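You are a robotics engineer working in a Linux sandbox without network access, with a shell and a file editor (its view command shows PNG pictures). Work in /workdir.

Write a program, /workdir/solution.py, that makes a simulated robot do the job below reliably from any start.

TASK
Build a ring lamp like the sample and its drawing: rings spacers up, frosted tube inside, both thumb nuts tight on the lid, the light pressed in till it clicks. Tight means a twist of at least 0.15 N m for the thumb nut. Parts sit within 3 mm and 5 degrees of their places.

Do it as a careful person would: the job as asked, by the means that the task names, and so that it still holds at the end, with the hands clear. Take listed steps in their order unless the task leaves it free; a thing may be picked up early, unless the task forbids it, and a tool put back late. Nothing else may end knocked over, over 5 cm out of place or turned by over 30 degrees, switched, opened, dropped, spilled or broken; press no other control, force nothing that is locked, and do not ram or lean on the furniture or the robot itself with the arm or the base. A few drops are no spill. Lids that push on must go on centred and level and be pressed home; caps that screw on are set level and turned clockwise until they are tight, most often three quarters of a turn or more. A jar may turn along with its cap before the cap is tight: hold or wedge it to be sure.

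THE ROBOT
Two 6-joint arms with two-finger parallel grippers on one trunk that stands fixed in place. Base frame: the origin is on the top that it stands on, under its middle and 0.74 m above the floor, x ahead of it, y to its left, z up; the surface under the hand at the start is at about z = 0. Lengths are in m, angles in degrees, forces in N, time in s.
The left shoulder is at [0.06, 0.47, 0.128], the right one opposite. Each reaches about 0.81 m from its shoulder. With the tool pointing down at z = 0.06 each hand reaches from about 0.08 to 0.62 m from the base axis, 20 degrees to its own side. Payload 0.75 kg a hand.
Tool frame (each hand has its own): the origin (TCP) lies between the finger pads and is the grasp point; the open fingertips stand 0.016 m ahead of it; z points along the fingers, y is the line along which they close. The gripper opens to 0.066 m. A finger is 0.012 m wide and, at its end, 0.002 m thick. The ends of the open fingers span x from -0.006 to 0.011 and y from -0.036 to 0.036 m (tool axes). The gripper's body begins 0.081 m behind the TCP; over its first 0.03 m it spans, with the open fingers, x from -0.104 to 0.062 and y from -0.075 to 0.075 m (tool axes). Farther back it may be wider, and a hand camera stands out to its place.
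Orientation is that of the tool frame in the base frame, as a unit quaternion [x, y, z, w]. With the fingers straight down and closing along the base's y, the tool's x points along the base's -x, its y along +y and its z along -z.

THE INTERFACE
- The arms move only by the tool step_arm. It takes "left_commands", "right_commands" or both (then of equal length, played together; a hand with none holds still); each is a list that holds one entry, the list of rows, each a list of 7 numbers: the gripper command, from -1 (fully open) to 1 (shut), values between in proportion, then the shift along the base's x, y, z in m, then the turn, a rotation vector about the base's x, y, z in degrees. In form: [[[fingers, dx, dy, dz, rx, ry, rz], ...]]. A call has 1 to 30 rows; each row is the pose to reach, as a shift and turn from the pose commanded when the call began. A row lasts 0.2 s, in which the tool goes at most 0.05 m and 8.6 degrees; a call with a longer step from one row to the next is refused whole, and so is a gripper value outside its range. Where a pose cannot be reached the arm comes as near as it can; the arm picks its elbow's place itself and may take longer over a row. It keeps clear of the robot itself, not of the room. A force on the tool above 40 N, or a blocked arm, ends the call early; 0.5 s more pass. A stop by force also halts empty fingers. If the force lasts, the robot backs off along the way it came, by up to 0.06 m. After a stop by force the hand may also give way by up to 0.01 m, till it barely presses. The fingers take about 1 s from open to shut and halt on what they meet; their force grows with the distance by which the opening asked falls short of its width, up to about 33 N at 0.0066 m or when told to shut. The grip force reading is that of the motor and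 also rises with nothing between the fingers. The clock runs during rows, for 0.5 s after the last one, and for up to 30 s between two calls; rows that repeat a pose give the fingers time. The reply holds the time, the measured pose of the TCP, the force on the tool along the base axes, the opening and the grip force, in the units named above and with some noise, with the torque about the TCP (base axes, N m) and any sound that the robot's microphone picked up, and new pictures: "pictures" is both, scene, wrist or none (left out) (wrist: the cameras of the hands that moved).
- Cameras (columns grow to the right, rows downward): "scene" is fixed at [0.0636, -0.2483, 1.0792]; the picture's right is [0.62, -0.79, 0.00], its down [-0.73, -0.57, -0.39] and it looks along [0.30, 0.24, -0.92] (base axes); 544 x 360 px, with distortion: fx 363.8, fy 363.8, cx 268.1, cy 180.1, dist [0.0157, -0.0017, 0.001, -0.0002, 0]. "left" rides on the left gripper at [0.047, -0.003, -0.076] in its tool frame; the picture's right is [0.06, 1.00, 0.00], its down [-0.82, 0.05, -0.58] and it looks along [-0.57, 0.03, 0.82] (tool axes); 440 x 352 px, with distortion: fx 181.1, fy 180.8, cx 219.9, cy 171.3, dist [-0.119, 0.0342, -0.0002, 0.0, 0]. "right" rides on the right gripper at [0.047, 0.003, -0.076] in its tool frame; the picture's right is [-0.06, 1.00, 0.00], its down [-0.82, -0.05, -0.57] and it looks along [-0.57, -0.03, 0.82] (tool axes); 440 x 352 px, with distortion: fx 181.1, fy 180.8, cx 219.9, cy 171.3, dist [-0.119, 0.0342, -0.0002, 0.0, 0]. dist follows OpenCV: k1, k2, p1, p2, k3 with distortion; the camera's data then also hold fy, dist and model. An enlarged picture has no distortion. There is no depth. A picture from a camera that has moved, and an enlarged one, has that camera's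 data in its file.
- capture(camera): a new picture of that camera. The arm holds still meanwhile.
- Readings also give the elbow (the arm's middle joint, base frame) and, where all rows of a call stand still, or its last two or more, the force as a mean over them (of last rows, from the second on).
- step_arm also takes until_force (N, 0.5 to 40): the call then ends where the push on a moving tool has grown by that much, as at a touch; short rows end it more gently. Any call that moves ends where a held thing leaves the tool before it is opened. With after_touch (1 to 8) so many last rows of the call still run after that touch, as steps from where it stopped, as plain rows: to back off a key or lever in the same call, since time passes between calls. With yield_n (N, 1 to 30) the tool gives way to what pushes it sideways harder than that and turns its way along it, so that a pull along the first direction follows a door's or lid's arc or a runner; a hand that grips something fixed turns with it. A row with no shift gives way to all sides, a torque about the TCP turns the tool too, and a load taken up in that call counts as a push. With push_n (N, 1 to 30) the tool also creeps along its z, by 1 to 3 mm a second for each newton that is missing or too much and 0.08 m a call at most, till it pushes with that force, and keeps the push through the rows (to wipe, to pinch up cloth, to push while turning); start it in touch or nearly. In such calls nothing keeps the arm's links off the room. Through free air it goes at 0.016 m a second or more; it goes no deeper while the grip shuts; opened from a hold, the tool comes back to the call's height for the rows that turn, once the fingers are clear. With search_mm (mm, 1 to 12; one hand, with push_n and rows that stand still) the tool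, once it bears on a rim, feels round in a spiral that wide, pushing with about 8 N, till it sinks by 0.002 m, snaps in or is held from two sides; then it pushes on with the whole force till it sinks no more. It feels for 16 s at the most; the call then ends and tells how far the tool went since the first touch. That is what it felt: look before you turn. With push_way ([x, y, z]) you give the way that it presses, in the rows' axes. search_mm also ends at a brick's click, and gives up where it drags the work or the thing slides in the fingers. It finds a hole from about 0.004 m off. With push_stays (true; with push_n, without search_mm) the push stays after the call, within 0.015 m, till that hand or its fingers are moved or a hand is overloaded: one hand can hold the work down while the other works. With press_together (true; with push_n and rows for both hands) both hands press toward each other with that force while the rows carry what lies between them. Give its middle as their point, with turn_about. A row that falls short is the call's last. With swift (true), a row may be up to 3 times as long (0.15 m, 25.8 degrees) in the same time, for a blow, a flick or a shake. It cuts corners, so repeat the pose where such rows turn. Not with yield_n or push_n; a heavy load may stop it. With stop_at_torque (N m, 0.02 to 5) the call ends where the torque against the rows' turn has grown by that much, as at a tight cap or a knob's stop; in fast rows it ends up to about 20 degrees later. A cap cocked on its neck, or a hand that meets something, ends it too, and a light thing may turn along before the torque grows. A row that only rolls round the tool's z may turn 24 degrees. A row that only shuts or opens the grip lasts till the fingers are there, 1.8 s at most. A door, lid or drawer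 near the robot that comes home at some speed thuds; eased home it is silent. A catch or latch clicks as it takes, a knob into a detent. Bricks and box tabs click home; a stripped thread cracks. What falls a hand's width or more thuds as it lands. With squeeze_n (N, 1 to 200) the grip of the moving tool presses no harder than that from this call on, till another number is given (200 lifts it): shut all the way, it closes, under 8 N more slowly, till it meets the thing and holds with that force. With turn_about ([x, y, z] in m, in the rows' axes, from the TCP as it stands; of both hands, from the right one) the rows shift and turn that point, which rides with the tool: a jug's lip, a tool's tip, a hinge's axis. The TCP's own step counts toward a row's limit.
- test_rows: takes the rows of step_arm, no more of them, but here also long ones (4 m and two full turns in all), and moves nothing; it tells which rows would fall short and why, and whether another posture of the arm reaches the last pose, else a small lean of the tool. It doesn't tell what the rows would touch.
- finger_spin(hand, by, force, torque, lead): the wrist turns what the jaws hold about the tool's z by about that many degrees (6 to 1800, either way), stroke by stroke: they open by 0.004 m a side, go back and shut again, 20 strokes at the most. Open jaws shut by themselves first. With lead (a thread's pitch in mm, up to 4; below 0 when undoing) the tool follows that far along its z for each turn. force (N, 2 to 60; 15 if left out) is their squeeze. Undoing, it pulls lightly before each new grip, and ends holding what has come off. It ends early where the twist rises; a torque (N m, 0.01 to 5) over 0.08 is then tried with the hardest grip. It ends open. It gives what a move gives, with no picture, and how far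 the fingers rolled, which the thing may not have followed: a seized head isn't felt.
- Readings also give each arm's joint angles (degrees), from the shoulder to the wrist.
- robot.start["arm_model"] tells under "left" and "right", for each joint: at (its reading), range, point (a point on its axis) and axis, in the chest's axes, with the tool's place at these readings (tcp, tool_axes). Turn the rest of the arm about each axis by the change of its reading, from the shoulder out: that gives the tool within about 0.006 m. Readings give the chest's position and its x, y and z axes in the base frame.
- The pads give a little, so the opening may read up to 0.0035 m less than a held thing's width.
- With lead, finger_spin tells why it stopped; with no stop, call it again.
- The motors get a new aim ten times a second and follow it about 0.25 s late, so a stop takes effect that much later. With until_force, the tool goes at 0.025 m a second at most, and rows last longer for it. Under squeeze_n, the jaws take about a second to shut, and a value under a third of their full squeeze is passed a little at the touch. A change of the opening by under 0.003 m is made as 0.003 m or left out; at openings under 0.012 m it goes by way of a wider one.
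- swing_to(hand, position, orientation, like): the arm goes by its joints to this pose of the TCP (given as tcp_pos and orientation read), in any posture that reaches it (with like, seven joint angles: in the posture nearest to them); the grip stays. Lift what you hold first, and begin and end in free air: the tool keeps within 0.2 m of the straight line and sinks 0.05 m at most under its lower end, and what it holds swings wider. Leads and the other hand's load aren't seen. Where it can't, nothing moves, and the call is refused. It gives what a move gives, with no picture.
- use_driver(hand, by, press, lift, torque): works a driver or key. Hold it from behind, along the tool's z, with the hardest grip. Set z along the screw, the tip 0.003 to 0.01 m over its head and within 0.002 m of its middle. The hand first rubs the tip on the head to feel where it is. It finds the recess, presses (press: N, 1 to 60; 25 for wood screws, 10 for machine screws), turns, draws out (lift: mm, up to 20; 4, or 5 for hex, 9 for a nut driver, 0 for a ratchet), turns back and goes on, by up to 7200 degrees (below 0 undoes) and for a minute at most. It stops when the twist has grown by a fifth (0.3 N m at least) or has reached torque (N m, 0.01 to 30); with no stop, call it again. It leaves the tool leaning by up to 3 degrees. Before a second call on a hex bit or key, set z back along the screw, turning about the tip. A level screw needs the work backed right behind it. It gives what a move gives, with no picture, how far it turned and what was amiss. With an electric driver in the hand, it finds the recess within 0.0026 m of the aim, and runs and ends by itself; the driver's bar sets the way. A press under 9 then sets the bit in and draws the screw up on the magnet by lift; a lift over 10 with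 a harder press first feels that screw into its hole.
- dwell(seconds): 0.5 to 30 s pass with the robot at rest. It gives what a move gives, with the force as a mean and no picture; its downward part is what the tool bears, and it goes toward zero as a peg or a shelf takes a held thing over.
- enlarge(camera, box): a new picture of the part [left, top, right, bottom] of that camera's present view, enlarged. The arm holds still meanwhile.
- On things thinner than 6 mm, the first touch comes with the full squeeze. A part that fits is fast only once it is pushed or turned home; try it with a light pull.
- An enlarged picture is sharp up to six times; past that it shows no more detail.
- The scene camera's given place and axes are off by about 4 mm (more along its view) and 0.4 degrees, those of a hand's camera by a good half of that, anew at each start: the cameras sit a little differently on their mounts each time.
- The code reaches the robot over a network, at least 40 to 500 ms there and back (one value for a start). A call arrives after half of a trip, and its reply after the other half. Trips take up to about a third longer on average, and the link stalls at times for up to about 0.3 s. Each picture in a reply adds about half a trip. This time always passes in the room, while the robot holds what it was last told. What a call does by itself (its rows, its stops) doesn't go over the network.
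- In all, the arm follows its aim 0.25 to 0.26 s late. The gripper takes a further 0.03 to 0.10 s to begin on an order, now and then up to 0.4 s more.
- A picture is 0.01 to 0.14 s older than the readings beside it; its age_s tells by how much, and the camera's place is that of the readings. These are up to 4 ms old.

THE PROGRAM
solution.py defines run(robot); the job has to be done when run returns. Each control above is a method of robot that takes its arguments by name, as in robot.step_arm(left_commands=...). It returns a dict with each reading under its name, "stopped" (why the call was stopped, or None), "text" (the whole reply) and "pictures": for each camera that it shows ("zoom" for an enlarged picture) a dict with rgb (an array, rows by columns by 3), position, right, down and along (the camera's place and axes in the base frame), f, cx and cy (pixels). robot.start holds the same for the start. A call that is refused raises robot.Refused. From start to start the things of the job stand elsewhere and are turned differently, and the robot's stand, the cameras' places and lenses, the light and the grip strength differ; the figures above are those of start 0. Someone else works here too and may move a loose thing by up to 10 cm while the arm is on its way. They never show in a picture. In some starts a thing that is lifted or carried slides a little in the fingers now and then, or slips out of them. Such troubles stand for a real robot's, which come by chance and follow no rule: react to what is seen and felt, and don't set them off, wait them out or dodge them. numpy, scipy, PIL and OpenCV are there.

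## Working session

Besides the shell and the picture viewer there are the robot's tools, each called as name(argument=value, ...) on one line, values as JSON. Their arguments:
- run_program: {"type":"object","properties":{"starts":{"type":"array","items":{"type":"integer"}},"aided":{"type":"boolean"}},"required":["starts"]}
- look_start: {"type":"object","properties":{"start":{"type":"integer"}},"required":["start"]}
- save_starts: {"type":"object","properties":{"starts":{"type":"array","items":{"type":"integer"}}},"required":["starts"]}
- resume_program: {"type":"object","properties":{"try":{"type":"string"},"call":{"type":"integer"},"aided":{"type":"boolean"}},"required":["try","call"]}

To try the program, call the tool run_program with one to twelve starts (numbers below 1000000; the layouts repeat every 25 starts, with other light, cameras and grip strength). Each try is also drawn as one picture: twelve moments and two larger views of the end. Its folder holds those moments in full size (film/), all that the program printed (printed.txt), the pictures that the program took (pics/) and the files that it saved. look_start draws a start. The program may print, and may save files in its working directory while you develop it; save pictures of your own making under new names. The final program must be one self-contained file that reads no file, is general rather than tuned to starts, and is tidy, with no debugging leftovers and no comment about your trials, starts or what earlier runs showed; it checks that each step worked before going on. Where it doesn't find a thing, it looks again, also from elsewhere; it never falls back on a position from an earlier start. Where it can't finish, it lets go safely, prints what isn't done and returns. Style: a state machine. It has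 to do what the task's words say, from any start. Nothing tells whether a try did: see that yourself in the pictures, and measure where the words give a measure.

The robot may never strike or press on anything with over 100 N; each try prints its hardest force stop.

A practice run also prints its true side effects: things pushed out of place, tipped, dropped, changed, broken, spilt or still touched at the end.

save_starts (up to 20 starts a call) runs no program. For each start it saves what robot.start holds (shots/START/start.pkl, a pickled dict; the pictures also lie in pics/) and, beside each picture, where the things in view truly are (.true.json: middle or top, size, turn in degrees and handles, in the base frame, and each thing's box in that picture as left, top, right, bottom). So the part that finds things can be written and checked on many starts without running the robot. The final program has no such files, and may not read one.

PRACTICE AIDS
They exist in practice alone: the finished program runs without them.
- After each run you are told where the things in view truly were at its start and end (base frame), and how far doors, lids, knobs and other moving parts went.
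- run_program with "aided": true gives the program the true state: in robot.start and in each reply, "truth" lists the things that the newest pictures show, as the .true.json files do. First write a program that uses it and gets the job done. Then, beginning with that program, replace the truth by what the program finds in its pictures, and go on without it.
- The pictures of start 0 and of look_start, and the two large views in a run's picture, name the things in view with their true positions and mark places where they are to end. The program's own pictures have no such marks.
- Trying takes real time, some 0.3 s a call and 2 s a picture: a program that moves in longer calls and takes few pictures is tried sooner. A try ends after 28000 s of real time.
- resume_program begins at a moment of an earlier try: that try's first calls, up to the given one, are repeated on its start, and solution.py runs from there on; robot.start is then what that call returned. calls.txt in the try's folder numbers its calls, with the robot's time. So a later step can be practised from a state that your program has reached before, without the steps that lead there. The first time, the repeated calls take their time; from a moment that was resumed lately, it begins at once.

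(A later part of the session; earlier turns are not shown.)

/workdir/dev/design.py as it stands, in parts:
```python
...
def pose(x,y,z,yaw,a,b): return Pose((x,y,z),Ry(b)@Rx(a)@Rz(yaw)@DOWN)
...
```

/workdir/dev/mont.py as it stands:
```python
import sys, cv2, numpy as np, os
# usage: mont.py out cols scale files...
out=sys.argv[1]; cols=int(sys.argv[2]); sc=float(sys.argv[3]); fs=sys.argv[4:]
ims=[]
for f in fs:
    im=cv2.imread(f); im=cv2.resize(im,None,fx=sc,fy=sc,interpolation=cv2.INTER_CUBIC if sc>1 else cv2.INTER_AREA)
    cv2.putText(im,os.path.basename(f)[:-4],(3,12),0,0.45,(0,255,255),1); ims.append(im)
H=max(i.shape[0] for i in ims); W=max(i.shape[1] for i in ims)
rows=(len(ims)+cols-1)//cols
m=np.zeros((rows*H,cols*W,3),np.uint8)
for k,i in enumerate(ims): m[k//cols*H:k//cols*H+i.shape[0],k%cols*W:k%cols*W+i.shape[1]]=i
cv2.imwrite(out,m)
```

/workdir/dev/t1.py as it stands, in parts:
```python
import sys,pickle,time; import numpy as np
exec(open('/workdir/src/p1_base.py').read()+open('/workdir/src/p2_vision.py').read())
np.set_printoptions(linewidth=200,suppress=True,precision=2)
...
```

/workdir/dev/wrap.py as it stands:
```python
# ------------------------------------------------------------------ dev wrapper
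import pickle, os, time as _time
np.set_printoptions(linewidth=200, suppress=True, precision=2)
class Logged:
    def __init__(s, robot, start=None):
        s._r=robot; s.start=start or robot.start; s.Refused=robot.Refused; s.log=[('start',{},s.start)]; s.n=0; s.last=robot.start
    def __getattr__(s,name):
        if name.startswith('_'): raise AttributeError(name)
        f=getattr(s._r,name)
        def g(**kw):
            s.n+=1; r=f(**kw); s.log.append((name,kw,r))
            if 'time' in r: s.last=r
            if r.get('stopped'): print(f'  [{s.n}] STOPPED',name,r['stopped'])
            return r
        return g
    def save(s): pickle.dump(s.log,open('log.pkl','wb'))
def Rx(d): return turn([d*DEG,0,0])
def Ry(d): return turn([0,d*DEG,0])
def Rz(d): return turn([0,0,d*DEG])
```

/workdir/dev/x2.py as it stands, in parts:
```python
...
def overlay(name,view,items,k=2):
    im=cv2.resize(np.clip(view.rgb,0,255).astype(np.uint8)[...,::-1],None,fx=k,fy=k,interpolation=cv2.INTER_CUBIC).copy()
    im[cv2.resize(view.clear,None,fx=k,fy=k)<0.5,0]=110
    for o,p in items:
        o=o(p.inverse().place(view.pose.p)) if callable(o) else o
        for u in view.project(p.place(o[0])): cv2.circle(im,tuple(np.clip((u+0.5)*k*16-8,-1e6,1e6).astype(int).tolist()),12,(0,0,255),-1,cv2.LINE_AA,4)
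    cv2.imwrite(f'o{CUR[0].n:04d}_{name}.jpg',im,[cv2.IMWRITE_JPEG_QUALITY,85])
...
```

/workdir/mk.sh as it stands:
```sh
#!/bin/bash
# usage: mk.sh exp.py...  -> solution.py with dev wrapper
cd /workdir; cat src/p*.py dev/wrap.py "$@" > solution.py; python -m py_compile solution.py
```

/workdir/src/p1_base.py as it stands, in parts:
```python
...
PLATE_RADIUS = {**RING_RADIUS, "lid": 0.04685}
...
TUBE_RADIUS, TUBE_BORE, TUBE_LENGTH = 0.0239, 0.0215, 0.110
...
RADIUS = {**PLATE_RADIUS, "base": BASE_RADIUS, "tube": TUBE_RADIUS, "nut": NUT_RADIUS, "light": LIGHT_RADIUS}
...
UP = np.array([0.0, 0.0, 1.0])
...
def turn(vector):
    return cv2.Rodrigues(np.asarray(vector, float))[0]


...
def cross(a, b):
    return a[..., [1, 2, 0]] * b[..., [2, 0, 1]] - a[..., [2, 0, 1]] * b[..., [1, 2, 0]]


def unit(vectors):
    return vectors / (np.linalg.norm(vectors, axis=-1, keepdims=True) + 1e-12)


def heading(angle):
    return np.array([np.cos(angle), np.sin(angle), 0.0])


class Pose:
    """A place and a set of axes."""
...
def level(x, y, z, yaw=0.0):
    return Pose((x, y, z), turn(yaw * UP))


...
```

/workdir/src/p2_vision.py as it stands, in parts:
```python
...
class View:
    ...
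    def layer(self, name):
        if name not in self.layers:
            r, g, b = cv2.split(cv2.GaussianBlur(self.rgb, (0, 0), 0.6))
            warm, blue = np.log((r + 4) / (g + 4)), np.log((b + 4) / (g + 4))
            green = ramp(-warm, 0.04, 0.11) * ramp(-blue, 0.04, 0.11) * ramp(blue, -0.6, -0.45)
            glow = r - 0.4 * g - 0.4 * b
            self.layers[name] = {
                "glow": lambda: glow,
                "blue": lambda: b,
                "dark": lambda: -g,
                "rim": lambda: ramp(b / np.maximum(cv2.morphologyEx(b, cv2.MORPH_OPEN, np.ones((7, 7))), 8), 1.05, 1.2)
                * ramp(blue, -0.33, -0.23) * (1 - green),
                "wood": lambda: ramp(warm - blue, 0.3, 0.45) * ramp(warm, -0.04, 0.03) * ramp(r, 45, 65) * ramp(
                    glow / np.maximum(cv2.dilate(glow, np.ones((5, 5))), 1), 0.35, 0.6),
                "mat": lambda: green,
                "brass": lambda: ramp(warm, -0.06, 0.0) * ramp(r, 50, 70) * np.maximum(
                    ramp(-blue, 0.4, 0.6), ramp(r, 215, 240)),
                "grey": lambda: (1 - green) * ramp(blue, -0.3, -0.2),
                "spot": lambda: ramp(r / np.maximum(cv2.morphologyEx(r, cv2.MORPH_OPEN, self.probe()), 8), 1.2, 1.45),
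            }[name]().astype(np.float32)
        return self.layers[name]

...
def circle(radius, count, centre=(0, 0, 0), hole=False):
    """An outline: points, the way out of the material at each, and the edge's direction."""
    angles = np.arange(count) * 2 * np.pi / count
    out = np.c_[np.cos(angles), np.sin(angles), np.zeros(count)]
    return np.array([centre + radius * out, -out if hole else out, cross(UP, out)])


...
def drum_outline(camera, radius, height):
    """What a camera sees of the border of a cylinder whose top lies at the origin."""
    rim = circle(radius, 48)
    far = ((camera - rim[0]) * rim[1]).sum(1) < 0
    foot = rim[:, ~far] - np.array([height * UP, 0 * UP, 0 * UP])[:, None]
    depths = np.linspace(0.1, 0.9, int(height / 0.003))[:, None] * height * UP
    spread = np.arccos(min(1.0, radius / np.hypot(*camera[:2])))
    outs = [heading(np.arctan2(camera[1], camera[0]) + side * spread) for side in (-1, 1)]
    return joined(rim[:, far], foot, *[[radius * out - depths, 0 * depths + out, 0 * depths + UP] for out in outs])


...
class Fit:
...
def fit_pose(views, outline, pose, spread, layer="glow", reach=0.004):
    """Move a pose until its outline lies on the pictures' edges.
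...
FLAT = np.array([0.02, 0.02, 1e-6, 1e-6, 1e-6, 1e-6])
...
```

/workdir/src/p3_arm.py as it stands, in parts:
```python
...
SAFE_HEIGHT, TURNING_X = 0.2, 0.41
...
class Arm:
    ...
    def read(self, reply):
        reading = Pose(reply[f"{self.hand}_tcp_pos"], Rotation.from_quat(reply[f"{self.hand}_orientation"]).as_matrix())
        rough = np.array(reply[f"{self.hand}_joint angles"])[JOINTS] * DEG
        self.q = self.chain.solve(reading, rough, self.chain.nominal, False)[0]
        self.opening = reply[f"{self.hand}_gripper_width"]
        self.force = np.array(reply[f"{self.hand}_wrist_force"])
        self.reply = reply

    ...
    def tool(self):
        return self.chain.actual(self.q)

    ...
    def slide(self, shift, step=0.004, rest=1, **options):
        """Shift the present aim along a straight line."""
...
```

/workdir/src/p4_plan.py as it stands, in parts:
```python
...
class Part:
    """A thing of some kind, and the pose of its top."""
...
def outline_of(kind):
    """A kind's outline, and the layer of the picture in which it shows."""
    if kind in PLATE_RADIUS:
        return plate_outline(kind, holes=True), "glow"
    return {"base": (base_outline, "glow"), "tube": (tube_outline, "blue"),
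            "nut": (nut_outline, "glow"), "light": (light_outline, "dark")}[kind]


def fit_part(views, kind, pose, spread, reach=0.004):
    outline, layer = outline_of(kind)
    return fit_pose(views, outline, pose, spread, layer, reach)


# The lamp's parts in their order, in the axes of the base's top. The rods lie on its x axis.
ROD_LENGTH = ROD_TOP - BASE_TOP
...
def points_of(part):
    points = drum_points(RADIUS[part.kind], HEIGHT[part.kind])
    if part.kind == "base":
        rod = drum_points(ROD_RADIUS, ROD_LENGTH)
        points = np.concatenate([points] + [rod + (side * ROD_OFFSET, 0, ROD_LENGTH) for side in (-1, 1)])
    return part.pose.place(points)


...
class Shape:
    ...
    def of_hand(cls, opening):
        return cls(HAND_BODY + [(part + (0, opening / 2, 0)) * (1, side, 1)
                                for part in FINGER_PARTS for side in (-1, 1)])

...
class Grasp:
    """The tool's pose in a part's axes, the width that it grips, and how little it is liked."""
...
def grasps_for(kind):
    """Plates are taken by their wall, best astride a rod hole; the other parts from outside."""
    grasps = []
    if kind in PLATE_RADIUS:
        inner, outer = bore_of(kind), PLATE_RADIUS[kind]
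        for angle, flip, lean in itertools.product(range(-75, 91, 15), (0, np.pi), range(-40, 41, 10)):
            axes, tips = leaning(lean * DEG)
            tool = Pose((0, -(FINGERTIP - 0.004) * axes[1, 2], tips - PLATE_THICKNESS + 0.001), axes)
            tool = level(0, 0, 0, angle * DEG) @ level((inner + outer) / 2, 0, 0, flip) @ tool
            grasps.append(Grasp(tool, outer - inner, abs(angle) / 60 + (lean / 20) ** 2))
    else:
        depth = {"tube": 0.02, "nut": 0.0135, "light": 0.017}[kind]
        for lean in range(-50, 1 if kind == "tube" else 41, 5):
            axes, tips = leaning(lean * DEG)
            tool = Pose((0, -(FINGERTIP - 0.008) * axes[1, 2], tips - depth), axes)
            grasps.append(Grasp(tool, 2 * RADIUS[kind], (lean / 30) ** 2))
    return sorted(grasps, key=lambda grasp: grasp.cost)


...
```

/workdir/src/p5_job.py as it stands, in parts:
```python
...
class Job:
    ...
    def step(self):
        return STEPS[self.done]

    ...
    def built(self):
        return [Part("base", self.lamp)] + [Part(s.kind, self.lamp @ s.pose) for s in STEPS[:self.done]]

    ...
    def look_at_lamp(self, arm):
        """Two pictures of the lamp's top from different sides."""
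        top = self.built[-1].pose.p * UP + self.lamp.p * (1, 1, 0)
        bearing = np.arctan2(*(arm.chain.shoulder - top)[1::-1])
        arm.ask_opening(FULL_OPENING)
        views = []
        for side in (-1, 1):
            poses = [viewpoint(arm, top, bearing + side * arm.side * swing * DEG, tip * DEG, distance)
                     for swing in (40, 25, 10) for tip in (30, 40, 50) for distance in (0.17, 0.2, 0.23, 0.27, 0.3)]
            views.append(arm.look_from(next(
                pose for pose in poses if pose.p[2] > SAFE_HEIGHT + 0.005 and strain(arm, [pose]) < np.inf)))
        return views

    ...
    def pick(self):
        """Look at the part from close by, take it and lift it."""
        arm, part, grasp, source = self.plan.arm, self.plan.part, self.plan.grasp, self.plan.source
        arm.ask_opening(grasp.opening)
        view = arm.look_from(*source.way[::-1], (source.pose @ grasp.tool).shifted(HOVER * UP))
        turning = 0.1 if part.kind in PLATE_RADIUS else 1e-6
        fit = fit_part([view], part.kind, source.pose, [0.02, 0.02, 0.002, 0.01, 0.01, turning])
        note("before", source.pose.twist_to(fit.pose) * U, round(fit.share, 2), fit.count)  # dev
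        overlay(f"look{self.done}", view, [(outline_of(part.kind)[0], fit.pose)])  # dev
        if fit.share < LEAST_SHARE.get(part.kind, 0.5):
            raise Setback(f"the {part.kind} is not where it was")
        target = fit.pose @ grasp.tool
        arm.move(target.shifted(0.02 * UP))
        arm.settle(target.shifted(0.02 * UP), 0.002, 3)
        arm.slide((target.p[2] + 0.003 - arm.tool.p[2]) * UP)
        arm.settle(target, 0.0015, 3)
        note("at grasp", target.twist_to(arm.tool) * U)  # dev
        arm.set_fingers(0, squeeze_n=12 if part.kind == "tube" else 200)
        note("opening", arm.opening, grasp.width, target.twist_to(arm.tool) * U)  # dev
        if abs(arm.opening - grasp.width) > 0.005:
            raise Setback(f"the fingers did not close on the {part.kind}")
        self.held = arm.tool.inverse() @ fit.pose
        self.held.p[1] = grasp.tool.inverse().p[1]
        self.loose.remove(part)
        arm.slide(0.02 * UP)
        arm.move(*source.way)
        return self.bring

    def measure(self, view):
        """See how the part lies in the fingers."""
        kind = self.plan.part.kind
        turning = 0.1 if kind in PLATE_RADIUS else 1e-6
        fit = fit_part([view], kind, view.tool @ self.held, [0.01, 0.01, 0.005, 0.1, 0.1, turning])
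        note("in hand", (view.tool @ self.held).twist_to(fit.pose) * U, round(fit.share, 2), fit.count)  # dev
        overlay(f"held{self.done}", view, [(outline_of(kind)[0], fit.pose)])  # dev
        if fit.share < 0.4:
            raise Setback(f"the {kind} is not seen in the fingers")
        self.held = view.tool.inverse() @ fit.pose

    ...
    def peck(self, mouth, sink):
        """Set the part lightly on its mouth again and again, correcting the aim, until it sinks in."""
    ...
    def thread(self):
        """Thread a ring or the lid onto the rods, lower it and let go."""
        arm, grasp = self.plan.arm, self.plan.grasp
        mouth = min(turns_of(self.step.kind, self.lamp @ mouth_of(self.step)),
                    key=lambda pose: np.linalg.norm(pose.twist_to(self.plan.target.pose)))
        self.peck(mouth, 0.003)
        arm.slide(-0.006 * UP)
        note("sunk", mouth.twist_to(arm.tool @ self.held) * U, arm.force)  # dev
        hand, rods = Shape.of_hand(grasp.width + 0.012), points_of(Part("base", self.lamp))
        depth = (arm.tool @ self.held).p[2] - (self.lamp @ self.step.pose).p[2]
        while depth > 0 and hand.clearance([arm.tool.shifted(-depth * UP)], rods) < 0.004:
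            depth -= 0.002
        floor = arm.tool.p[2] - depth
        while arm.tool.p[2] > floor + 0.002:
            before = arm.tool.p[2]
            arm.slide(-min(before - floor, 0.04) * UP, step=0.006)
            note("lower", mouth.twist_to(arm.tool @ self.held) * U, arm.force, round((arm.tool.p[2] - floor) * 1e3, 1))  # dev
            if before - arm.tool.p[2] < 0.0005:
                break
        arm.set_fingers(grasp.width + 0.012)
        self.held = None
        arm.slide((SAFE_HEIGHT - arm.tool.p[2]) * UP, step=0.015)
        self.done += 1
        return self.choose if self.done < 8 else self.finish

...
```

```bash
cd /workdir; for s in 8 2 16 1; do echo == $s; grep -h -E 'calibration|in hand| top |lamp |Setback' runs/016_start$s/printed.txt | cut -c1-100 | paste - - - | cut -c1-230;  awk '/peck/{n=$2} /sunk/{printf "%s ", n+1}' runs/016_start$s/printed.txt; echo; done
```

```text
== 8
    calibration 0.9967828418230563	    lamp [-0.04  0.08  0.    0.    0.    0.18] 0.77 327	    in hand [-0.53 -0.66  0.11  0.26 -0.24  0.35] 0.73 74
    lamp [ 0.59  0.1   0.    0.   -0.   -0.66] 0.55 188	    top [-0.04  0.52  1.57  0.53 -0.49 -0.  ] 0.49 118	    in hand [-1.48 -0.72  0.14  0.13 -0.22 -1.33] 0.76 76
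    lamp [-1.03 -0.62  0.   -0.    0.    1.46] 0.72 284	    top [-0.04 -0.03  0.22  0.12  0.27 -0.  ] 0.8 192	    in hand [ 0.54 -0.51  0.35 -0.32 -0.39  0.17] 0.74 73
    lamp [ 0.84  0.58  0.    0.   -0.   -1.4 ] 0.71 291	    top [ 0.07  0.24  0.09 -0.46  0.05  0.01] 0.81 194	    in hand [ 0.42 -0.55  0.33  0.12  0.09  0.22] 0.73 59
    lamp [-0.51 -0.06 -0.   -0.   -0.    0.59] 0.81 349	    top [ 0.13 -0.4  -0.2   0.14 -0.19  0.04] 0.84 196	    in hand [ 0.01 -0.94 -0.22 -0.26  0.17 -0.44] 0.66 54
    lamp [0.52 0.54 0.   0.   0.   0.74] 0.86 356	    top [-0.02  0.25  0.08 -0.    0.06  0.01] 0.84 198	    in hand [-1.36 -0.79 -0.03  0.35 -1.65  1.4 ] 0.68 65
    in hand [-0.01 -0.03  0.07 -0.06 -0.07 -0.13] 0.72 68	    lamp [0.12 0.35 0.   0.   0.   0.57] 0.76 272	    top [-0.26  0.05  0.36 -0.08  0.15 -0.01] 0.77 185
    in hand [-0.64 -0.87  0.42  0.65 -1.09  0.03] 0.75 77	    in hand [-0.06 -0.02  0.09  0.03  0.    0.02] 0.72 73	    in hand [-0.06 -0.01  0.13  0.13 -0.07  0.08] 0.67 68
    lamp [-0.21 -0.94  0.    0.    0.   -1.  ] 0.65 227	    top [ 0.08  0.36  0.77  0.64  0.65 -0.03] 0.63 149	    in hand [ 0.27 -0.66  0.14  0.19  0.14  0.04] 0.71 72
3 3 4 3 3 5 10 3 
== 2
    calibration 0.9074307304785895	    lamp [-0.84 -0.06 -0.    0.    0.    0.43] 0.82 349	    in hand [-0.73 -0.56 -0.06  0.34 -0.28  0.13] 0.77 76
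    lamp [ 0.57  0.06  0.   -0.    0.    0.07] 0.5 173	    top [-0.59  0.92  2.78 -1.55 -0.33 -0.  ] 0.49 118	    in hand [1.5  0.65 0.12 0.12 0.1  0.96] 0.76 76
    in hand [-0.42  0.16 -3.25 -0.02 -2.03 -0.91] 0.74 74	    in hand [-0.   -0.02  0.35 -0.3   0.03 -0.05] 0.74 74	    lamp [ 0.13  0.33  0.    0.   -0.   -0.64] 0.76 304
    top [-0.12  0.44  0.26 -0.32  0.16 -0.01] 0.82 196	    in hand [-0.86 -0.53 -0.01 -0.12 -0.82  0.41] 0.53 46	    lamp [ 0.05  0.43 -0.    0.    0.   -0.89] 0.76 310
    top [-0.01  0.05 -0.09 -0.02  0.05  0.01] 0.81 194	    in hand [ 0.68 -0.49  0.67 -0.33  0.47 -0.01] 0.76 60	    in hand [ 0.03  0.03  0.05 -0.12 -0.23 -0.18] 0.82 65
    lamp [ 0.19 -0.83  0.    0.   -0.    1.76] 0.76 321	    top [-0.14 -0.09  0.15  0.23 -0.22  0.04] 0.8 182	    raise Setback(f"the {part.kind} is not where it was")
<run_path>.Setback: the widest is not where it was		
3 9 3 6 
== 16
    calibration 0.9954506681831106	    lamp [ 0.22 -0.11 -0.    0.    0.   -0.03] 0.73 312	    in hand [-0.96 -0.11 -0.33  0.06 -0.35 -0.12] 0.8 80
    lamp [ 0.41 -0.05  0.    0.    0.    0.53] 0.52 181	    top [-0.13  0.36  2.32  0.27 -0.09 -0.  ] 0.49 118	    in hand [-0.78 -0.08 -0.25  0.08 -0.23 -0.04] 0.73 74
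    lamp [-0.78  0.32 -0.    0.    0.   -0.58] 0.77 299	    top [-0.02  0.17  0.01 -0.13 -0.01 -0.01] 0.76 183	    in hand [ 0.75  0.33  0.22 -0.31 -0.5  -0.27] 0.73 74
    in hand [-0.01  0.    0.1  -0.05  0.01 -0.04] 0.78 80	    lamp [ 0.18 -0.17  0.    0.   -0.    0.35] 0.74 316	    top [ 0.04  0.2   0.13 -0.08  0.02 -0.01] 0.74 177
    in hand [-2.09 -0.13 -4.46 -0.57  0.81  0.11] 0.67 57	    lamp [ 0.12  0.72 -0.    0.   -0.   -0.55] 0.74 315	    top [ 0.08  0.23  0.05 -0.18 -0.2   0.04] 0.8 186
    in hand [ 1.32  4.45 -0.31 -1.1   0.48 -3.88] 0.75 54	    in hand [ 0.03  0.02  0.33  0.41  0.3  -0.2 ] 0.75 54	    lamp [-0.21 -0.86  0.    0.   -0.    0.57] 0.82 352
    top [-0.04  0.    0.05  0.06 -0.    0.03] 0.82 192	    in hand [ 5.56 -1.69  1.11  0.12 -1.63 -3.66] 0.66 70	    in hand [ 0.29  0.    0.39 -0.32 -2.74 -0.56] 0.76 81
    lamp [ 0.03 -0.02  0.    0.    0.    0.25] 0.73 277	    top [-0.15  0.1   0.27 -0.37 -0.   -0.08] 0.75 168	    in hand [ 0.28  0.03 -4.56 -0.58 -1.56  0.08] 0.77 80
    in hand [-0.03 -0.02  0.21  0.26 -0.11 -0.01] 0.78 81	    lamp [-0.3  -0.54 -0.   -0.    0.   -0.04] 0.75 260	    top [-0.02 -0.11  0.17 -0.46  0.04 -0.05] 0.74 175
    in hand [-1.03 -0.17  0.63  0.45 -0.25  0.69] 0.77 75		
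4 4 5 3 5 6 5 3 
== 1
    calibration 0.9950055493895672	    lamp [-0.03 -0.14 -0.    0.    0.    0.12] 0.78 331	    in hand [-0.32 -0.68 -0.08  0.05  0.21  0.17] 0.78 76
    lamp [ 0.31 -0.01  0.    0.    0.   -0.13] 0.57 196	    top [ 0.01  0.19 -0.21  0.41 -0.15 -0.  ] 0.49 117	    in hand [-0.18 -0.67 -0.55  0.27 -0.01  0.11] 0.81 81
    lamp [ 0.24 -0.04 -0.    0.    0.    0.54] 0.74 288	    top [ 0.13  0.01 -0.09 -0.11  0.29 -0.01] 0.78 188	    in hand [ 1.41 -0.69  0.53 -0.36  0.19  0.07] 0.73 74
    in hand [ 0.04  0.03  0.39 -0.43  0.12 -0.06] 0.76 77	    lamp [0.08 0.5  0.   0.   0.   0.47] 0.76 328	    top [ 0.12  0.15  0.23  0.13  0.83 -0.  ] 0.74 177
    in hand [-0.69 -0.97 -0.04  0.04 -0.44  0.18] 0.67 55	    lamp [-0.33  0.4  -0.    0.   -0.   -0.95] 0.69 287	    top [ 0.04  0.03 -0.17 -0.09 -0.16  0.02] 0.79 180
    in hand [ 1.14 -0.63 -0.13 -0.08  0.   -0.11] 0.73 60	    lamp [-0.29 -0.61  0.   -0.   -0.    0.1 ] 0.74 311	    top [-0.27 -0.4   0.51  0.06 -0.47  0.01] 0.83 194
    in hand [ 1.01 -1.18  0.13 -0.01  0.17 -0.1 ] 0.69 70	    lamp [ 0.21  0.43  0.    0.   -0.    0.11] 0.68 256	    top [-0.2   0.1   0.34 -0.38 -0.2  -0.05] 0.7 159
    in hand [-0.16  1.77  0.36  0.29 -0.67 -0.38] 0.8 68	    lamp [ 0.58 -0.64 -0.   -0.   -0.    0.99] 0.72 248	    top [-0.17 -0.24  0.43 -0.68 -0.15 -0.03] 0.67 159
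    in hand [-0.15 -1.01  0.62  0.23 -0.19 -0.05] 0.82 80		
3 3 6 3 3 3 3 3 
```

```bash
cd /workdir; python - <<'E'
import cv2,glob,numpy as np
fs=sorted(glob.glob('runs/016_start8/o*lamp*.jpg')); ims=[]
for f in fs[:16]:
    im=cv2.imread(f)[40:400,260:620]; cv2.putText(im,f[-11:-4],(3,12),0,0.45,(0,255,255),1); ims.append(im)
cv2.imwrite('out/z.png',np.vstack([np.hstack(ims[i:i+4]) for i in range(0,16,4)]))
E
```

```text
(no output)
```

View /workdir/out/z.png

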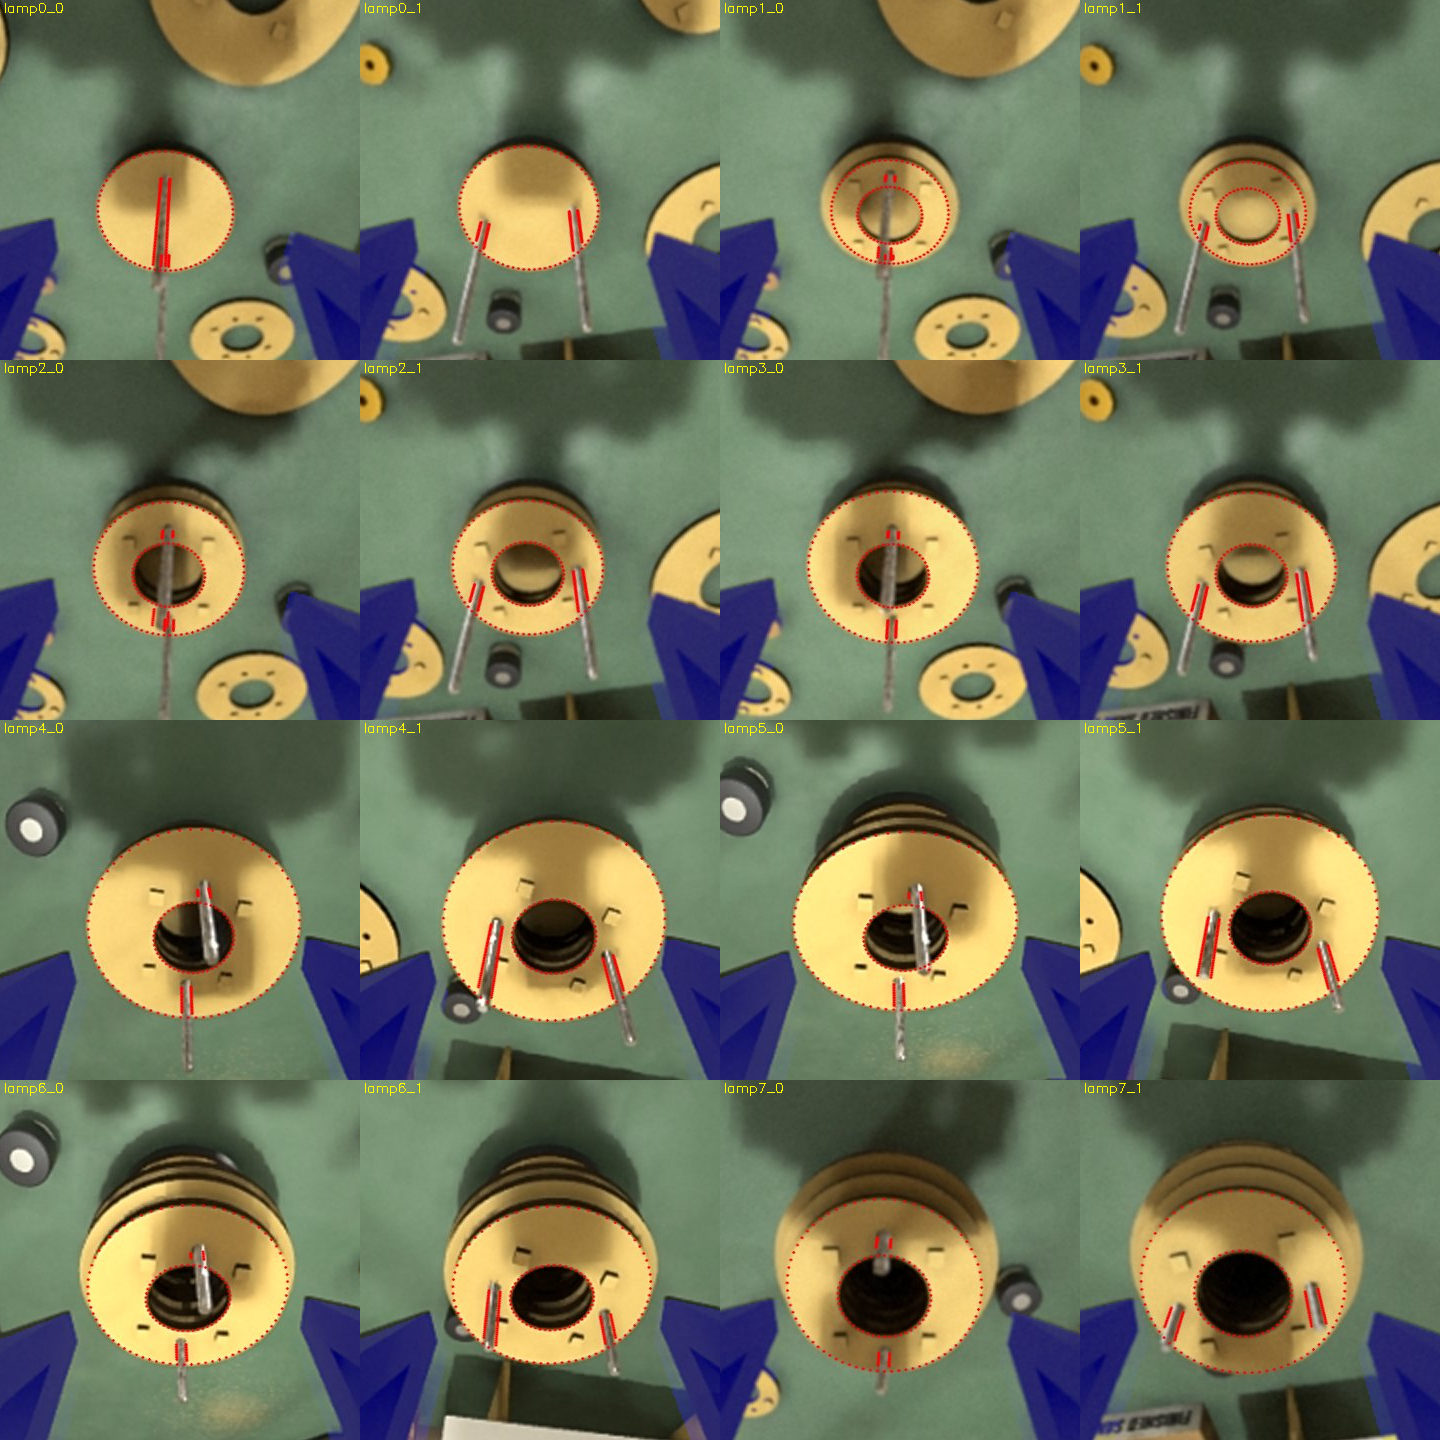

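```bash
cd /workdir; python - <<'E'
s=open('src/p5_job.py').read()
s=s.replace('''        self.peck(mouth, 0.003)
''','''        self.peck(mouth, 0.006 if self.step.kind == "tube" else 0.003)
''')
s=s.replace('''Shape.of_hand(grasp.width + 0.012), points_of(Part("base", self.lamp))''','''Shape.of_hand(grasp.width + 0.012), np.concatenate([points_of(part) for part in self.built])''')
s=s.replace("self.done < 8 else","self.done < 10 else")
s=s.replace("arm.slide((SAFE_HEIGHT - arm.tool.p[2]) * UP, step=0.015)","arm.slide((SAFE_HEIGHT - arm.tool.p[2]) * UP, step=0.015)")
s=s.replace("top = self.built[-1].pose.p * UP + self.lamp.p * (1, 1, 0)","top = [part for part in self.built if part.kind in PLATE_RADIUS or part.kind == \"base\"][-1].pose.p")
open('src/p5_job.py','w').write(s)
E
ls runs/016_start*/ck* | tail -50 | xargs -n1 basename | tr '\n' ' '; grep finish runs/016_start*/printed.txt
echo "RESUME=('016_start8',$(grep finish runs/016_start8/printed.txt | sed 's/\[\([0-9]*\)\].*/\1/'),'choose')" > dev/r.py; cat dev/r.py; ./mk.sh dev/x2.py dev/r.py; tail -5 runs/016_start8/calls.txt
```

```text
ck_0140.pkl ck_0154.pkl ck_0164.pkl ck_0175.pkl ck_0184.pkl ck_0194.pkl ck_0202.pkl ck_0030.pkl ck_0040.pkl ck_0050.pkl ck_0060.pkl ck_0070.pkl ck_0081.pkl ck_0093.pkl ck_0107.pkl ck_0119.pkl ck_0134.pkl ck_0146.pkl ck_0161.pkl ck_0174.pkl ck_0184.pkl ck_0196.pkl ck_0206.pkl ck_0214.pkl ck_0030.pkl ck_0040.pkl ck_0050.pkl ck_0060.pkl ck_0078.pkl ck_0093.pkl ck_0104.pkl ck_0117.pkl ck_0130.pkl ck_0030.pkl ck_0040.pkl ck_0049.pkl ck_0061.pkl ck_0071.pkl ck_0082.pkl ck_0092.pkl ck_0103.pkl ck_0112.pkl ck_0125.pkl ck_0135.pkl ck_0145.pkl ck_0158.pkl ck_0169.pkl ck_0186.pkl ck_0200.pkl ck_0208.pkl runs/016_start1/printed.txt:[202] t=620 step 8 finish
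runs/016_start16/printed.txt:[214] t=648 step 8 finish
runs/016_start8/printed.txt:[208] t=604 step 8 finish
RESUME=('016_start8',208,'choose')
206 600.4 s step_arm
207 602.4 s step_arm
208 604.2 s step_arm
209 607.8 s step_arm
210 608.8 s swing_to
```

resume_program(try="016_start8", call=208, aided=true)

```text
start 8: the program ran to its end; ended at 749 s after 53 calls; force stops 0; side effects: rl tube is still touched; picture: runs/017_start8/film.png
truly, at the start (base frame, m): lamp base middle [0.368, 0.035, 0.078], turned -92.0 degrees; frosted tube middle [0.41, -0.469, 0.055], turned -96.0 degrees; lamp lid middle [0.236, 0.474, 0.005], turned -13.0 degrees; small lamp ring middle [0.189, -0.142, 0.007], turned -75.0 degrees; medium lamp ring middle [0.275, 0.33, 0.007], turned -130.0 degrees; large lamp ring middle [0.452, -0.139, 0.007], turned -71.0 degrees; widest lamp ring middle [0.43, 0.2, 0.007], turned -20.0 degrees; widest lamp ring middle [0.259, -0.305, 0.007], turned -95.0 degrees; large lamp ring middle [0.44, 0.404, 0.007], turned -41.0 degrees; medium lamp ring middle [0.548, -0.32, 0.007], turned -108.0 degrees; small lamp ring middle [0.22, 0.175, 0.007], turned -161.0 degrees; thumb nut middle [0.192, 0.061, 0.008], turned -129.0 degrees; thumb nut middle [0.24, -0.044, 0.008], turned -79.0 degrees; lamp light middle [0.477, -0.015, 0.018], turned -75.0 degrees
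truly, at the end (base frame, m): lamp base middle [0.368, 0.035, 0.078], turned -92.0 degrees; frosted tube middle [0.369, 0.032, 0.187], turned 88.0 degrees; lamp lid middle [0.236, 0.474, 0.005], turned -13.0 degrees; small lamp ring middle [0.368, 0.034, 0.131], turned -92.0 degrees; medium lamp ring middle [0.368, 0.035, 0.047], turned -93.0 degrees; large lamp ring middle [0.369, 0.036, 0.103], turned -93.0 degrees; widest lamp ring middle [0.368, 0.035, 0.075], turned -93.0 degrees; widest lamp ring middle [0.369, 0.036, 0.089], turned -93.0 degrees; large lamp ring middle [0.369, 0.036, 0.061], turned -92.0 degrees; medium lamp ring middle [0.368, 0.035, 0.117], turned -93.0 degrees; small lamp ring middle [0.369, 0.036, 0.033], turned -93.0 degrees; thumb nut middle [0.192, 0.061, 0.008], turned -129.0 degrees; thumb nut middle [0.24, -0.044, 0.008], turned -79.0 degrees; lamp light middle [0.477, -0.015, 0.018], turned -75.0 degrees
Traceback (most recent call last):
  File "solution.py", line 1340, in run
    job.run(getattr(job,RESUME[2] if len(RESUME)>2 else name))
    ~~~~~~~^^^^^^^^^^^^^^^^^^^^^^^^^^^^^^^^^^^^^^^^^^^^^^^^^^^
  File "solution.py", line 1077, in run
    state = state()
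  File "solution.py", line 1256, in thread
    self.peck(mouth, 0.006 if self.step.kind == "tube" else 0.003)
    ~~~~~~~~~^^^^^^^^^^^^^^^^^^^^^^^^^^^^^^^^^^^^^^^^^^^^^^^^^^^^^
  File "solution.py", line 1249, in peck
    raise Setback("the part does not go in")
<run_path>.Setback: the part does not go in

cpu 4
```

```bash
cd /workdir; head -40 runs/017_start8/notes.txt | cut -c1-150; python dev/mont.py out/z.png 2 0.8 $(ls runs/017_start8/o*look*.jpg runs/017_start8/o*held*.jpg | head -4)
```

```text
[208] t=604 step 8 choose
    plan right tube [ 0.    4.   -3.14] [ 110.4  -110.4    29.58] [1.   0.07 0.92]
[210] t=611 step 8 inspect
    lamp [ 0.54  0.54  0.    0.   -0.    0.68] 0.78 226
    top [-0.05 -0.02  0.16 -0.06 -0.14  0.  ] 0.76 182
[212] t=622 step 8 pick
    before [ 0.13  0.21  1.49  0.   -0.01 -0.  ] 0.55 92
    at grasp [ 0.69 -0.39  1.06  0.08 -0.02  0.08]
    opening 0.047 0.0478 [-0.62 -0.98 -0.54 -0.11 -0.03 -0.16]
[222] t=644 step 8 bring
    in hand [-0.83 -0.1   0.21  1.68 -2.35  0.04] 0.43 59
[224] t=656 step 8 thread
    peck 0 [-2.5   0.75 14.28  0.31 -0.25  0.05] [0. 0. 0. 0. 0. 0.] [0.3 1.3 0.5]
    peck 1 [ 1.98  1.66  1.12 -0.29  0.21 -0.01] [ 2.5  -0.75 -6.28 -0.31  0.25 -0.05] [ 6.  10.1  4.3]
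    peck 2 [ 1.12  1.33  0.41  1.44 -0.58 -0.22] [ 1.32 -1.75 -2.15 -0.14  0.13 -0.05] [5.8 8.6 9.6]
    peck 3 [ 1.7  -0.01  2.27  0.89 -0.74  0.17] [ 0.65 -2.54 -2.15 -1.    0.47  0.09] [ 6.4 10.  11.7]
    in hand [-0.    0.21  1.88 -1.17 -1.25 -0.01] 0.49 66
    peck 4 [-0.85 -0.23  2.51  0.38 -0.23  0.06] [-0.37 -2.54 -3.21 -1.54  0.92 -0.02] [5.7 8.4 9.3]
    peck 5 [-0.91 -0.46 -0.23 -0.12  0.19 -0.18] [ 0.14 -2.4  -4.42 -1.76  1.06 -0.05] [-1.  -2.3  2.5]
    peck 6 [-0.02  1.62 -1.1   0.19  0.09 -0.03] [ 0.68 -2.12 -4.42 -1.69  0.95  0.06] [ 5.8 10.5  9.7]
    peck 7 [-0.13  0.42 -1.41  0.1   0.02 -0.06] [ 0.7  -3.09 -4.42 -1.8   0.89  0.08] [ 6.6 11.7 10.6]
    in hand [ 0.8   1.06  2.58 -1.02  3.22  0.  ] 0.43 58
    peck 8 [ 1.86 -0.82  2.49  0.36 -0.01 -0.16] [ 0.77 -3.35 -4.42 -1.86  0.88  0.11] [ 5.7  9.9 11.1]
    peck 9 [-1.08 -1.07 -1.38 -0.48  0.03  0.25] [-0.34 -2.85 -5.61 -2.07  0.89  0.21] [3.7 6.5 7.9]
    peck 10 [-0.56  0.99 -1.84 -0.19  0.11  0.09] [ 0.31 -2.21 -5.61 -1.78  0.87  0.06] [4.7 8.8 9.6]
    peck 11 [-0.57  0.67 -2.14 -0.13  0.02  0.07] [ 0.64 -2.81 -5.61 -1.67  0.8   0.01] [5.3 9.5 9.6]
    in hand [-0.47  0.49  2.58 -0.29 -1.5  -0.01] 0.44 59
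    peck 12 [ 0.4  -0.77  0.41  0.37 -0.21  0.13] [ 0.99 -3.21 -5.61 -1.59  0.79 -0.04] [ 4.1  8.5 10. ]
    peck 13 [ 0.64 -0.71  0.19  0.15 -0.05 -0.  ] [ 0.75 -2.75 -5.61 -1.81  0.92 -0.11] [2.3 6.2 8.3]
    peck 14 [ 0.98 -0.23  0.16 -0.17  0.07 -0.22] [ 0.36 -2.32 -5.61 -1.9   0.95 -0.11] [4.9 8.  9.9]
    peck 15 [ 0.37  0.47 -0.53 -0.17  0.08 -0.22] [-0.22 -2.18 -5.61 -1.8   0.91  0.02] [ 4.8  9.  10.5]
    in hand [-0.03  0.24  1.34 -0.39  0.35  0.  ] 0.46 61
    peck 16 [-0.74  0.38  0.27  0.09 -0.21  0.11] [-0.45 -2.47 -5.61 -1.7   0.86  0.15] [ 6.   8.3 10.4]
    peck 17 [-0.42  1.11  0.07  0.03 -0.12  0.13] [-0.   -2.7  -5.61 -1.75  0.99  0.09] [ 4.9  8.8 10.1]
    peck 18 [-1.6  -0.55 -0.43  0.21  0.    0.17] [ 0.25 -3.36 -5.61 -1.77  1.06  0.01] [4.7 8.8 9.6]
    peck 19 [ 0.3  -0.8  -0.05  0.03 -0.08 -0.02] [ 1.21 -3.03 -5.61 -1.9   1.06 -0.09] [4.  8.1 9.9]
    in hand [-0.1   0.12  1.12  0.08 -1.06  0.  ] 0.51 60
    peck 20 [-0.28  0.21  0.59  0.13 -0.15  0.05] [ 1.03 -2.55 -5.61 -1.92  1.11 -0.08] [ 4.5  8.7 10.6]
    peck 21 [-0.51  0.68  0.17 -0.08  0.15  0.05] [ 1.2  -2.67 -5.66 -2.    1.2  -0.11] [ 4.4  8.  10.2]
    peck 22 [-0.1   0.3  -0.84 -0.17  0.22  0.16] [ 1.51 -3.08 -5.66 -1.95  1.11 -0.14] [ 5.  10.   9.2]
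```

View /workdir/out/z.png

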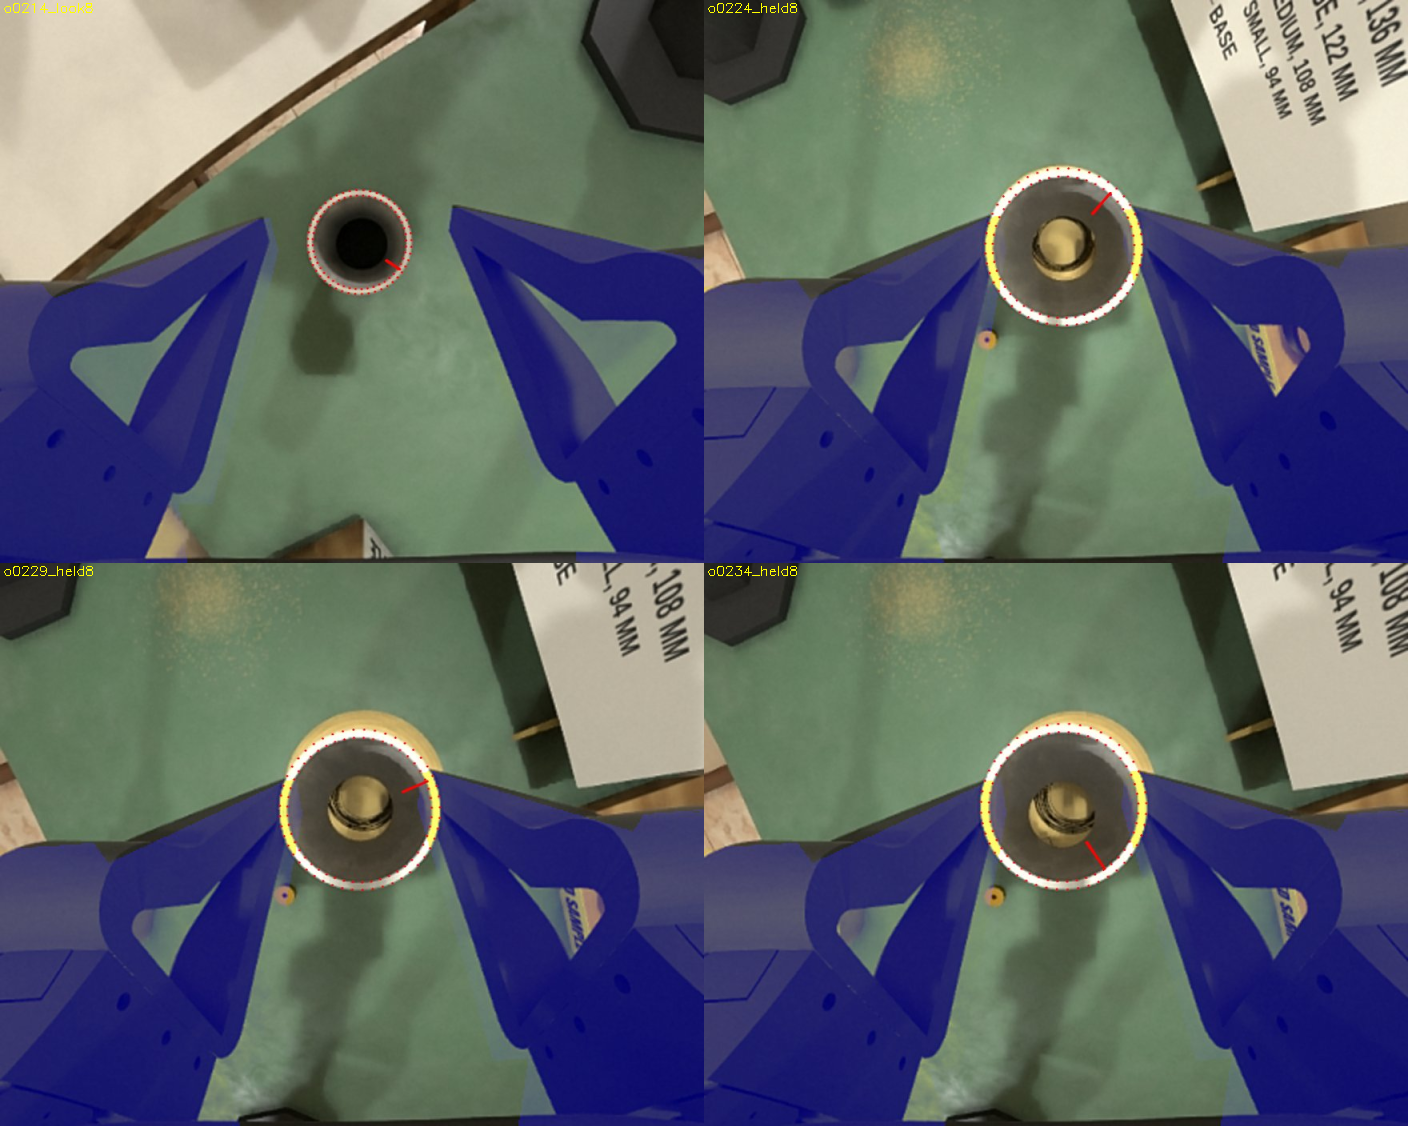

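```bash
cd /workdir; python - <<'E'
s=open('src/p2_vision.py').read()
s=s.replace('''                "dark": lambda: -g,
''','''                "dark": lambda: -g,
                "pale": lambda: 100 * np.log((b + 10) / (g + 10)),
''')
s=s.replace('''    depths = np.linspace(0.1, 0.9, int(height / 0.003))[:, None] * height * UP
    spread = np.arccos(min(1.0, radius / np.hypot(*camera[:2])))
    outs = [heading(np.arctan2(camera[1], camera[0]) + side * spread) for side in (-1, 1)]
''','''    if far.all():
        return rim
    depths = np.linspace(0.1, 0.9, int(height / 0.003))[:, None] * height * UP
    spread = np.arccos(radius / np.hypot(*camera[:2]))
    outs = [heading(np.arctan2(camera[1], camera[0]) + side * spread) for side in (-1, 1)]
''')
open('src/p2_vision.py','w').write(s)
s=open('src/p4_plan.py').read()
s=s.replace('''# The lamp's parts in their order''','''def fit_held(view, kind, pose, reach=0.004):
    """The pose of a part in the fingers. The tube's lean is told by its far end, seen through it."""
    if kind != "tube":
        turning = 0.1 if kind in PLATE_RADIUS else 1e-6
        return fit_part([view], kind, pose, [0.01, 0.01, 0.005, 0.1, 0.1, turning], reach)
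    top = fit_part([view], kind, pose, [0.01, 0.01, 0.005, 1e-6, 1e-6, 1e-6], reach)
    foot = fit_pose([view], circle(TUBE_BORE, 48, hole=True), top.pose @ level(0, 0, -TUBE_LENGTH), FLAT, "pale", 3 * reach)
    axes = turn(cross(top.pose.R[:, 2], unit(top.pose.p - foot.pose.p))) @ top.pose.R
    return Fit(Pose(top.pose.p, axes), min(top.share, foot.share), foot.count)


# The lamp's parts in their order''')
s=s.replace('''grasps.append(Grasp(tool, 2 * RADIUS[kind], (lean / 30) ** 2))''','''grasps.append(Grasp(tool, 2 * RADIUS[kind], ((lean - liked) / 15) ** 2))''')
s=s.replace('''        depth = {"tube": 0.02, "nut": 0.0135, "light": 0.017}[kind]
        for lean in range(-50, 1 if kind == "tube" else 41, 5):
''','''        depth, liked = {"tube": (0.018, -30), "nut": (0.0135, 0), "light": (0.017, 0)}[kind]
        for lean in range(-45, 46, 5):
''')
open('src/p4_plan.py','w').write(s)
s=open('src/p5_job.py').read()
s=s.replace('''        turning = 0.1 if kind in PLATE_RADIUS else 1e-6
        fit = fit_part([view], kind, view.tool @ self.held, [0.01, 0.01, 0.005, 0.1, 0.1, turning])
''','''        fit = fit_held(view, kind, view.tool @ self.held)
''')
s=s.replace('''overlay(f"held{self.done}", view, [(outline_of(kind)[0], fit.pose)])''','''overlay(f"held{self.done}", view, [(outline_of(kind)[0], fit.pose)] + [(circle(TUBE_BORE, 24, -TUBE_LENGTH * UP), fit.pose)] * (kind == "tube"))''')
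s=s.replace("squeeze_n=12 if","squeeze_n=18 if")
open('src/p5_job.py','w').write(s)
E
./mk.sh dev/x2.py dev/r.py
```

```text
(no output)
```

resume_program(try="016_start8", call=208, aided=true)

```text
start 8: the program ran to its end; ended at 730 s after 43 calls; force stops 0; side effects: rl lid is still touched; rl ring0 does not stay where it was left; rl ring2 does not stay where it was left; rl ring7 does not stay where it was left; rl ring3 does not stay where it was left; rl ring1 does not stay where it was left; picture: runs/018_start8/film.png
truly, at the start (base frame, m): lamp base middle [0.368, 0.035, 0.078], turned -92.0 degrees; frosted tube middle [0.41, -0.469, 0.055], turned -96.0 degrees; lamp lid middle [0.236, 0.474, 0.005], turned -13.0 degrees; small lamp ring middle [0.189, -0.142, 0.007], turned -75.0 degrees; medium lamp ring middle [0.275, 0.33, 0.007], turned -130.0 degrees; large lamp ring middle [0.452, -0.139, 0.007], turned -71.0 degrees; widest lamp ring middle [0.43, 0.2, 0.007], turned -20.0 degrees; widest lamp ring middle [0.259, -0.305, 0.007], turned -95.0 degrees; large lamp ring middle [0.44, 0.404, 0.007], turned -41.0 degrees; medium lamp ring middle [0.548, -0.32, 0.007], turned -108.0 degrees; small lamp ring middle [0.22, 0.175, 0.007], turned -161.0 degrees; thumb nut middle [0.192, 0.061, 0.008], turned -129.0 degrees; thumb nut middle [0.24, -0.044, 0.008], turned -79.0 degrees; lamp light middle [0.477, -0.015, 0.018], turned -75.0 degrees
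truly, at the end (base frame, m): lamp base middle [0.376, 0.033, 0.081], turned -102.0 degrees; frosted tube middle [0.377, 0.032, 0.119], turned 87.0 degrees; lamp lid middle [0.375, 0.077, 0.148], turned 56.0 degrees; small lamp ring middle [0.377, 0.03, 0.134], turned -101.0 degrees; medium lamp ring middle [0.376, 0.034, 0.05], turned -102.0 degrees; large lamp ring middle [0.377, 0.031, 0.106], turned -102.0 degrees; widest lamp ring middle [0.377, 0.033, 0.078], turned -102.0 degrees; widest lamp ring middle [0.376, 0.031, 0.092], turned -102.0 degrees; large lamp ring middle [0.377, 0.034, 0.064], turned -101.0 degrees; medium lamp ring middle [0.376, 0.03, 0.12], turned -102.0 degrees; small lamp ring middle [0.377, 0.036, 0.036], turned -102.0 degrees; thumb nut middle [0.192, 0.061, 0.008], turned -129.0 degrees; thumb nut middle [0.24, -0.044, 0.008], turned -79.0 degrees; lamp light middle [0.477, -0.015, 0.018], turned -75.0 degrees; large engraved plate middle [0.195, -0.78, 0.064], turned -90.0 degrees; large drilled plate middle [0.327, -0.78, 0.057], turned -90.0 degrees
  [251] STOPPED step_arm stopped in row 9 (left hand): the held thing left the tool; the commanded pose is now the measured one
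Traceback (most recent call last):
  File "solution.py", line 1353, in run
    job.run(getattr(job,RESUME[2] if len(RESUME)>2 else name))
    ~~~~~~~^^^^^^^^^^^^^^^^^^^^^^^^^^^^^^^^^^^^^^^^^^^^^^^^^^^
  File "solution.py", line 1091, in run
    state = state()
  File "solution.py", line 1269, in thread
    self.peck(mouth, 0.006 if self.step.kind == "tube" else 0.003)
    ~~~~~~~~~^^^^^^^^^^^^^^^^^^^^^^^^^^^^^^^^^^^^^^^^^^^^^^^^^^^^^
  File "solution.py", line 1252, in peck
    arm.play([arm.aim.shifted(max(aims[0].p[2] - arm.aim.p[2], 0) * UP)] * 2 + aims + aims[-1:])
    ~~~~~~~~^^^^^^^^^^^^^^^^^^^^^^^^^^^^^^^^^^^^^^^^^^^^^^^^^^^^^^^^^^^^^^^^^^^^^^^^^^^^^^^^^^^^
  File "solution.py", line 740, in play
    raise Setback(f"the {self.hand} arm stopped: {self.reply['stopped']}")
<run_path>.Setback: the left arm stopped: stopped in row 9 (left hand): the held thing left the tool; the commanded pose is now the measured one

cpu 5
```

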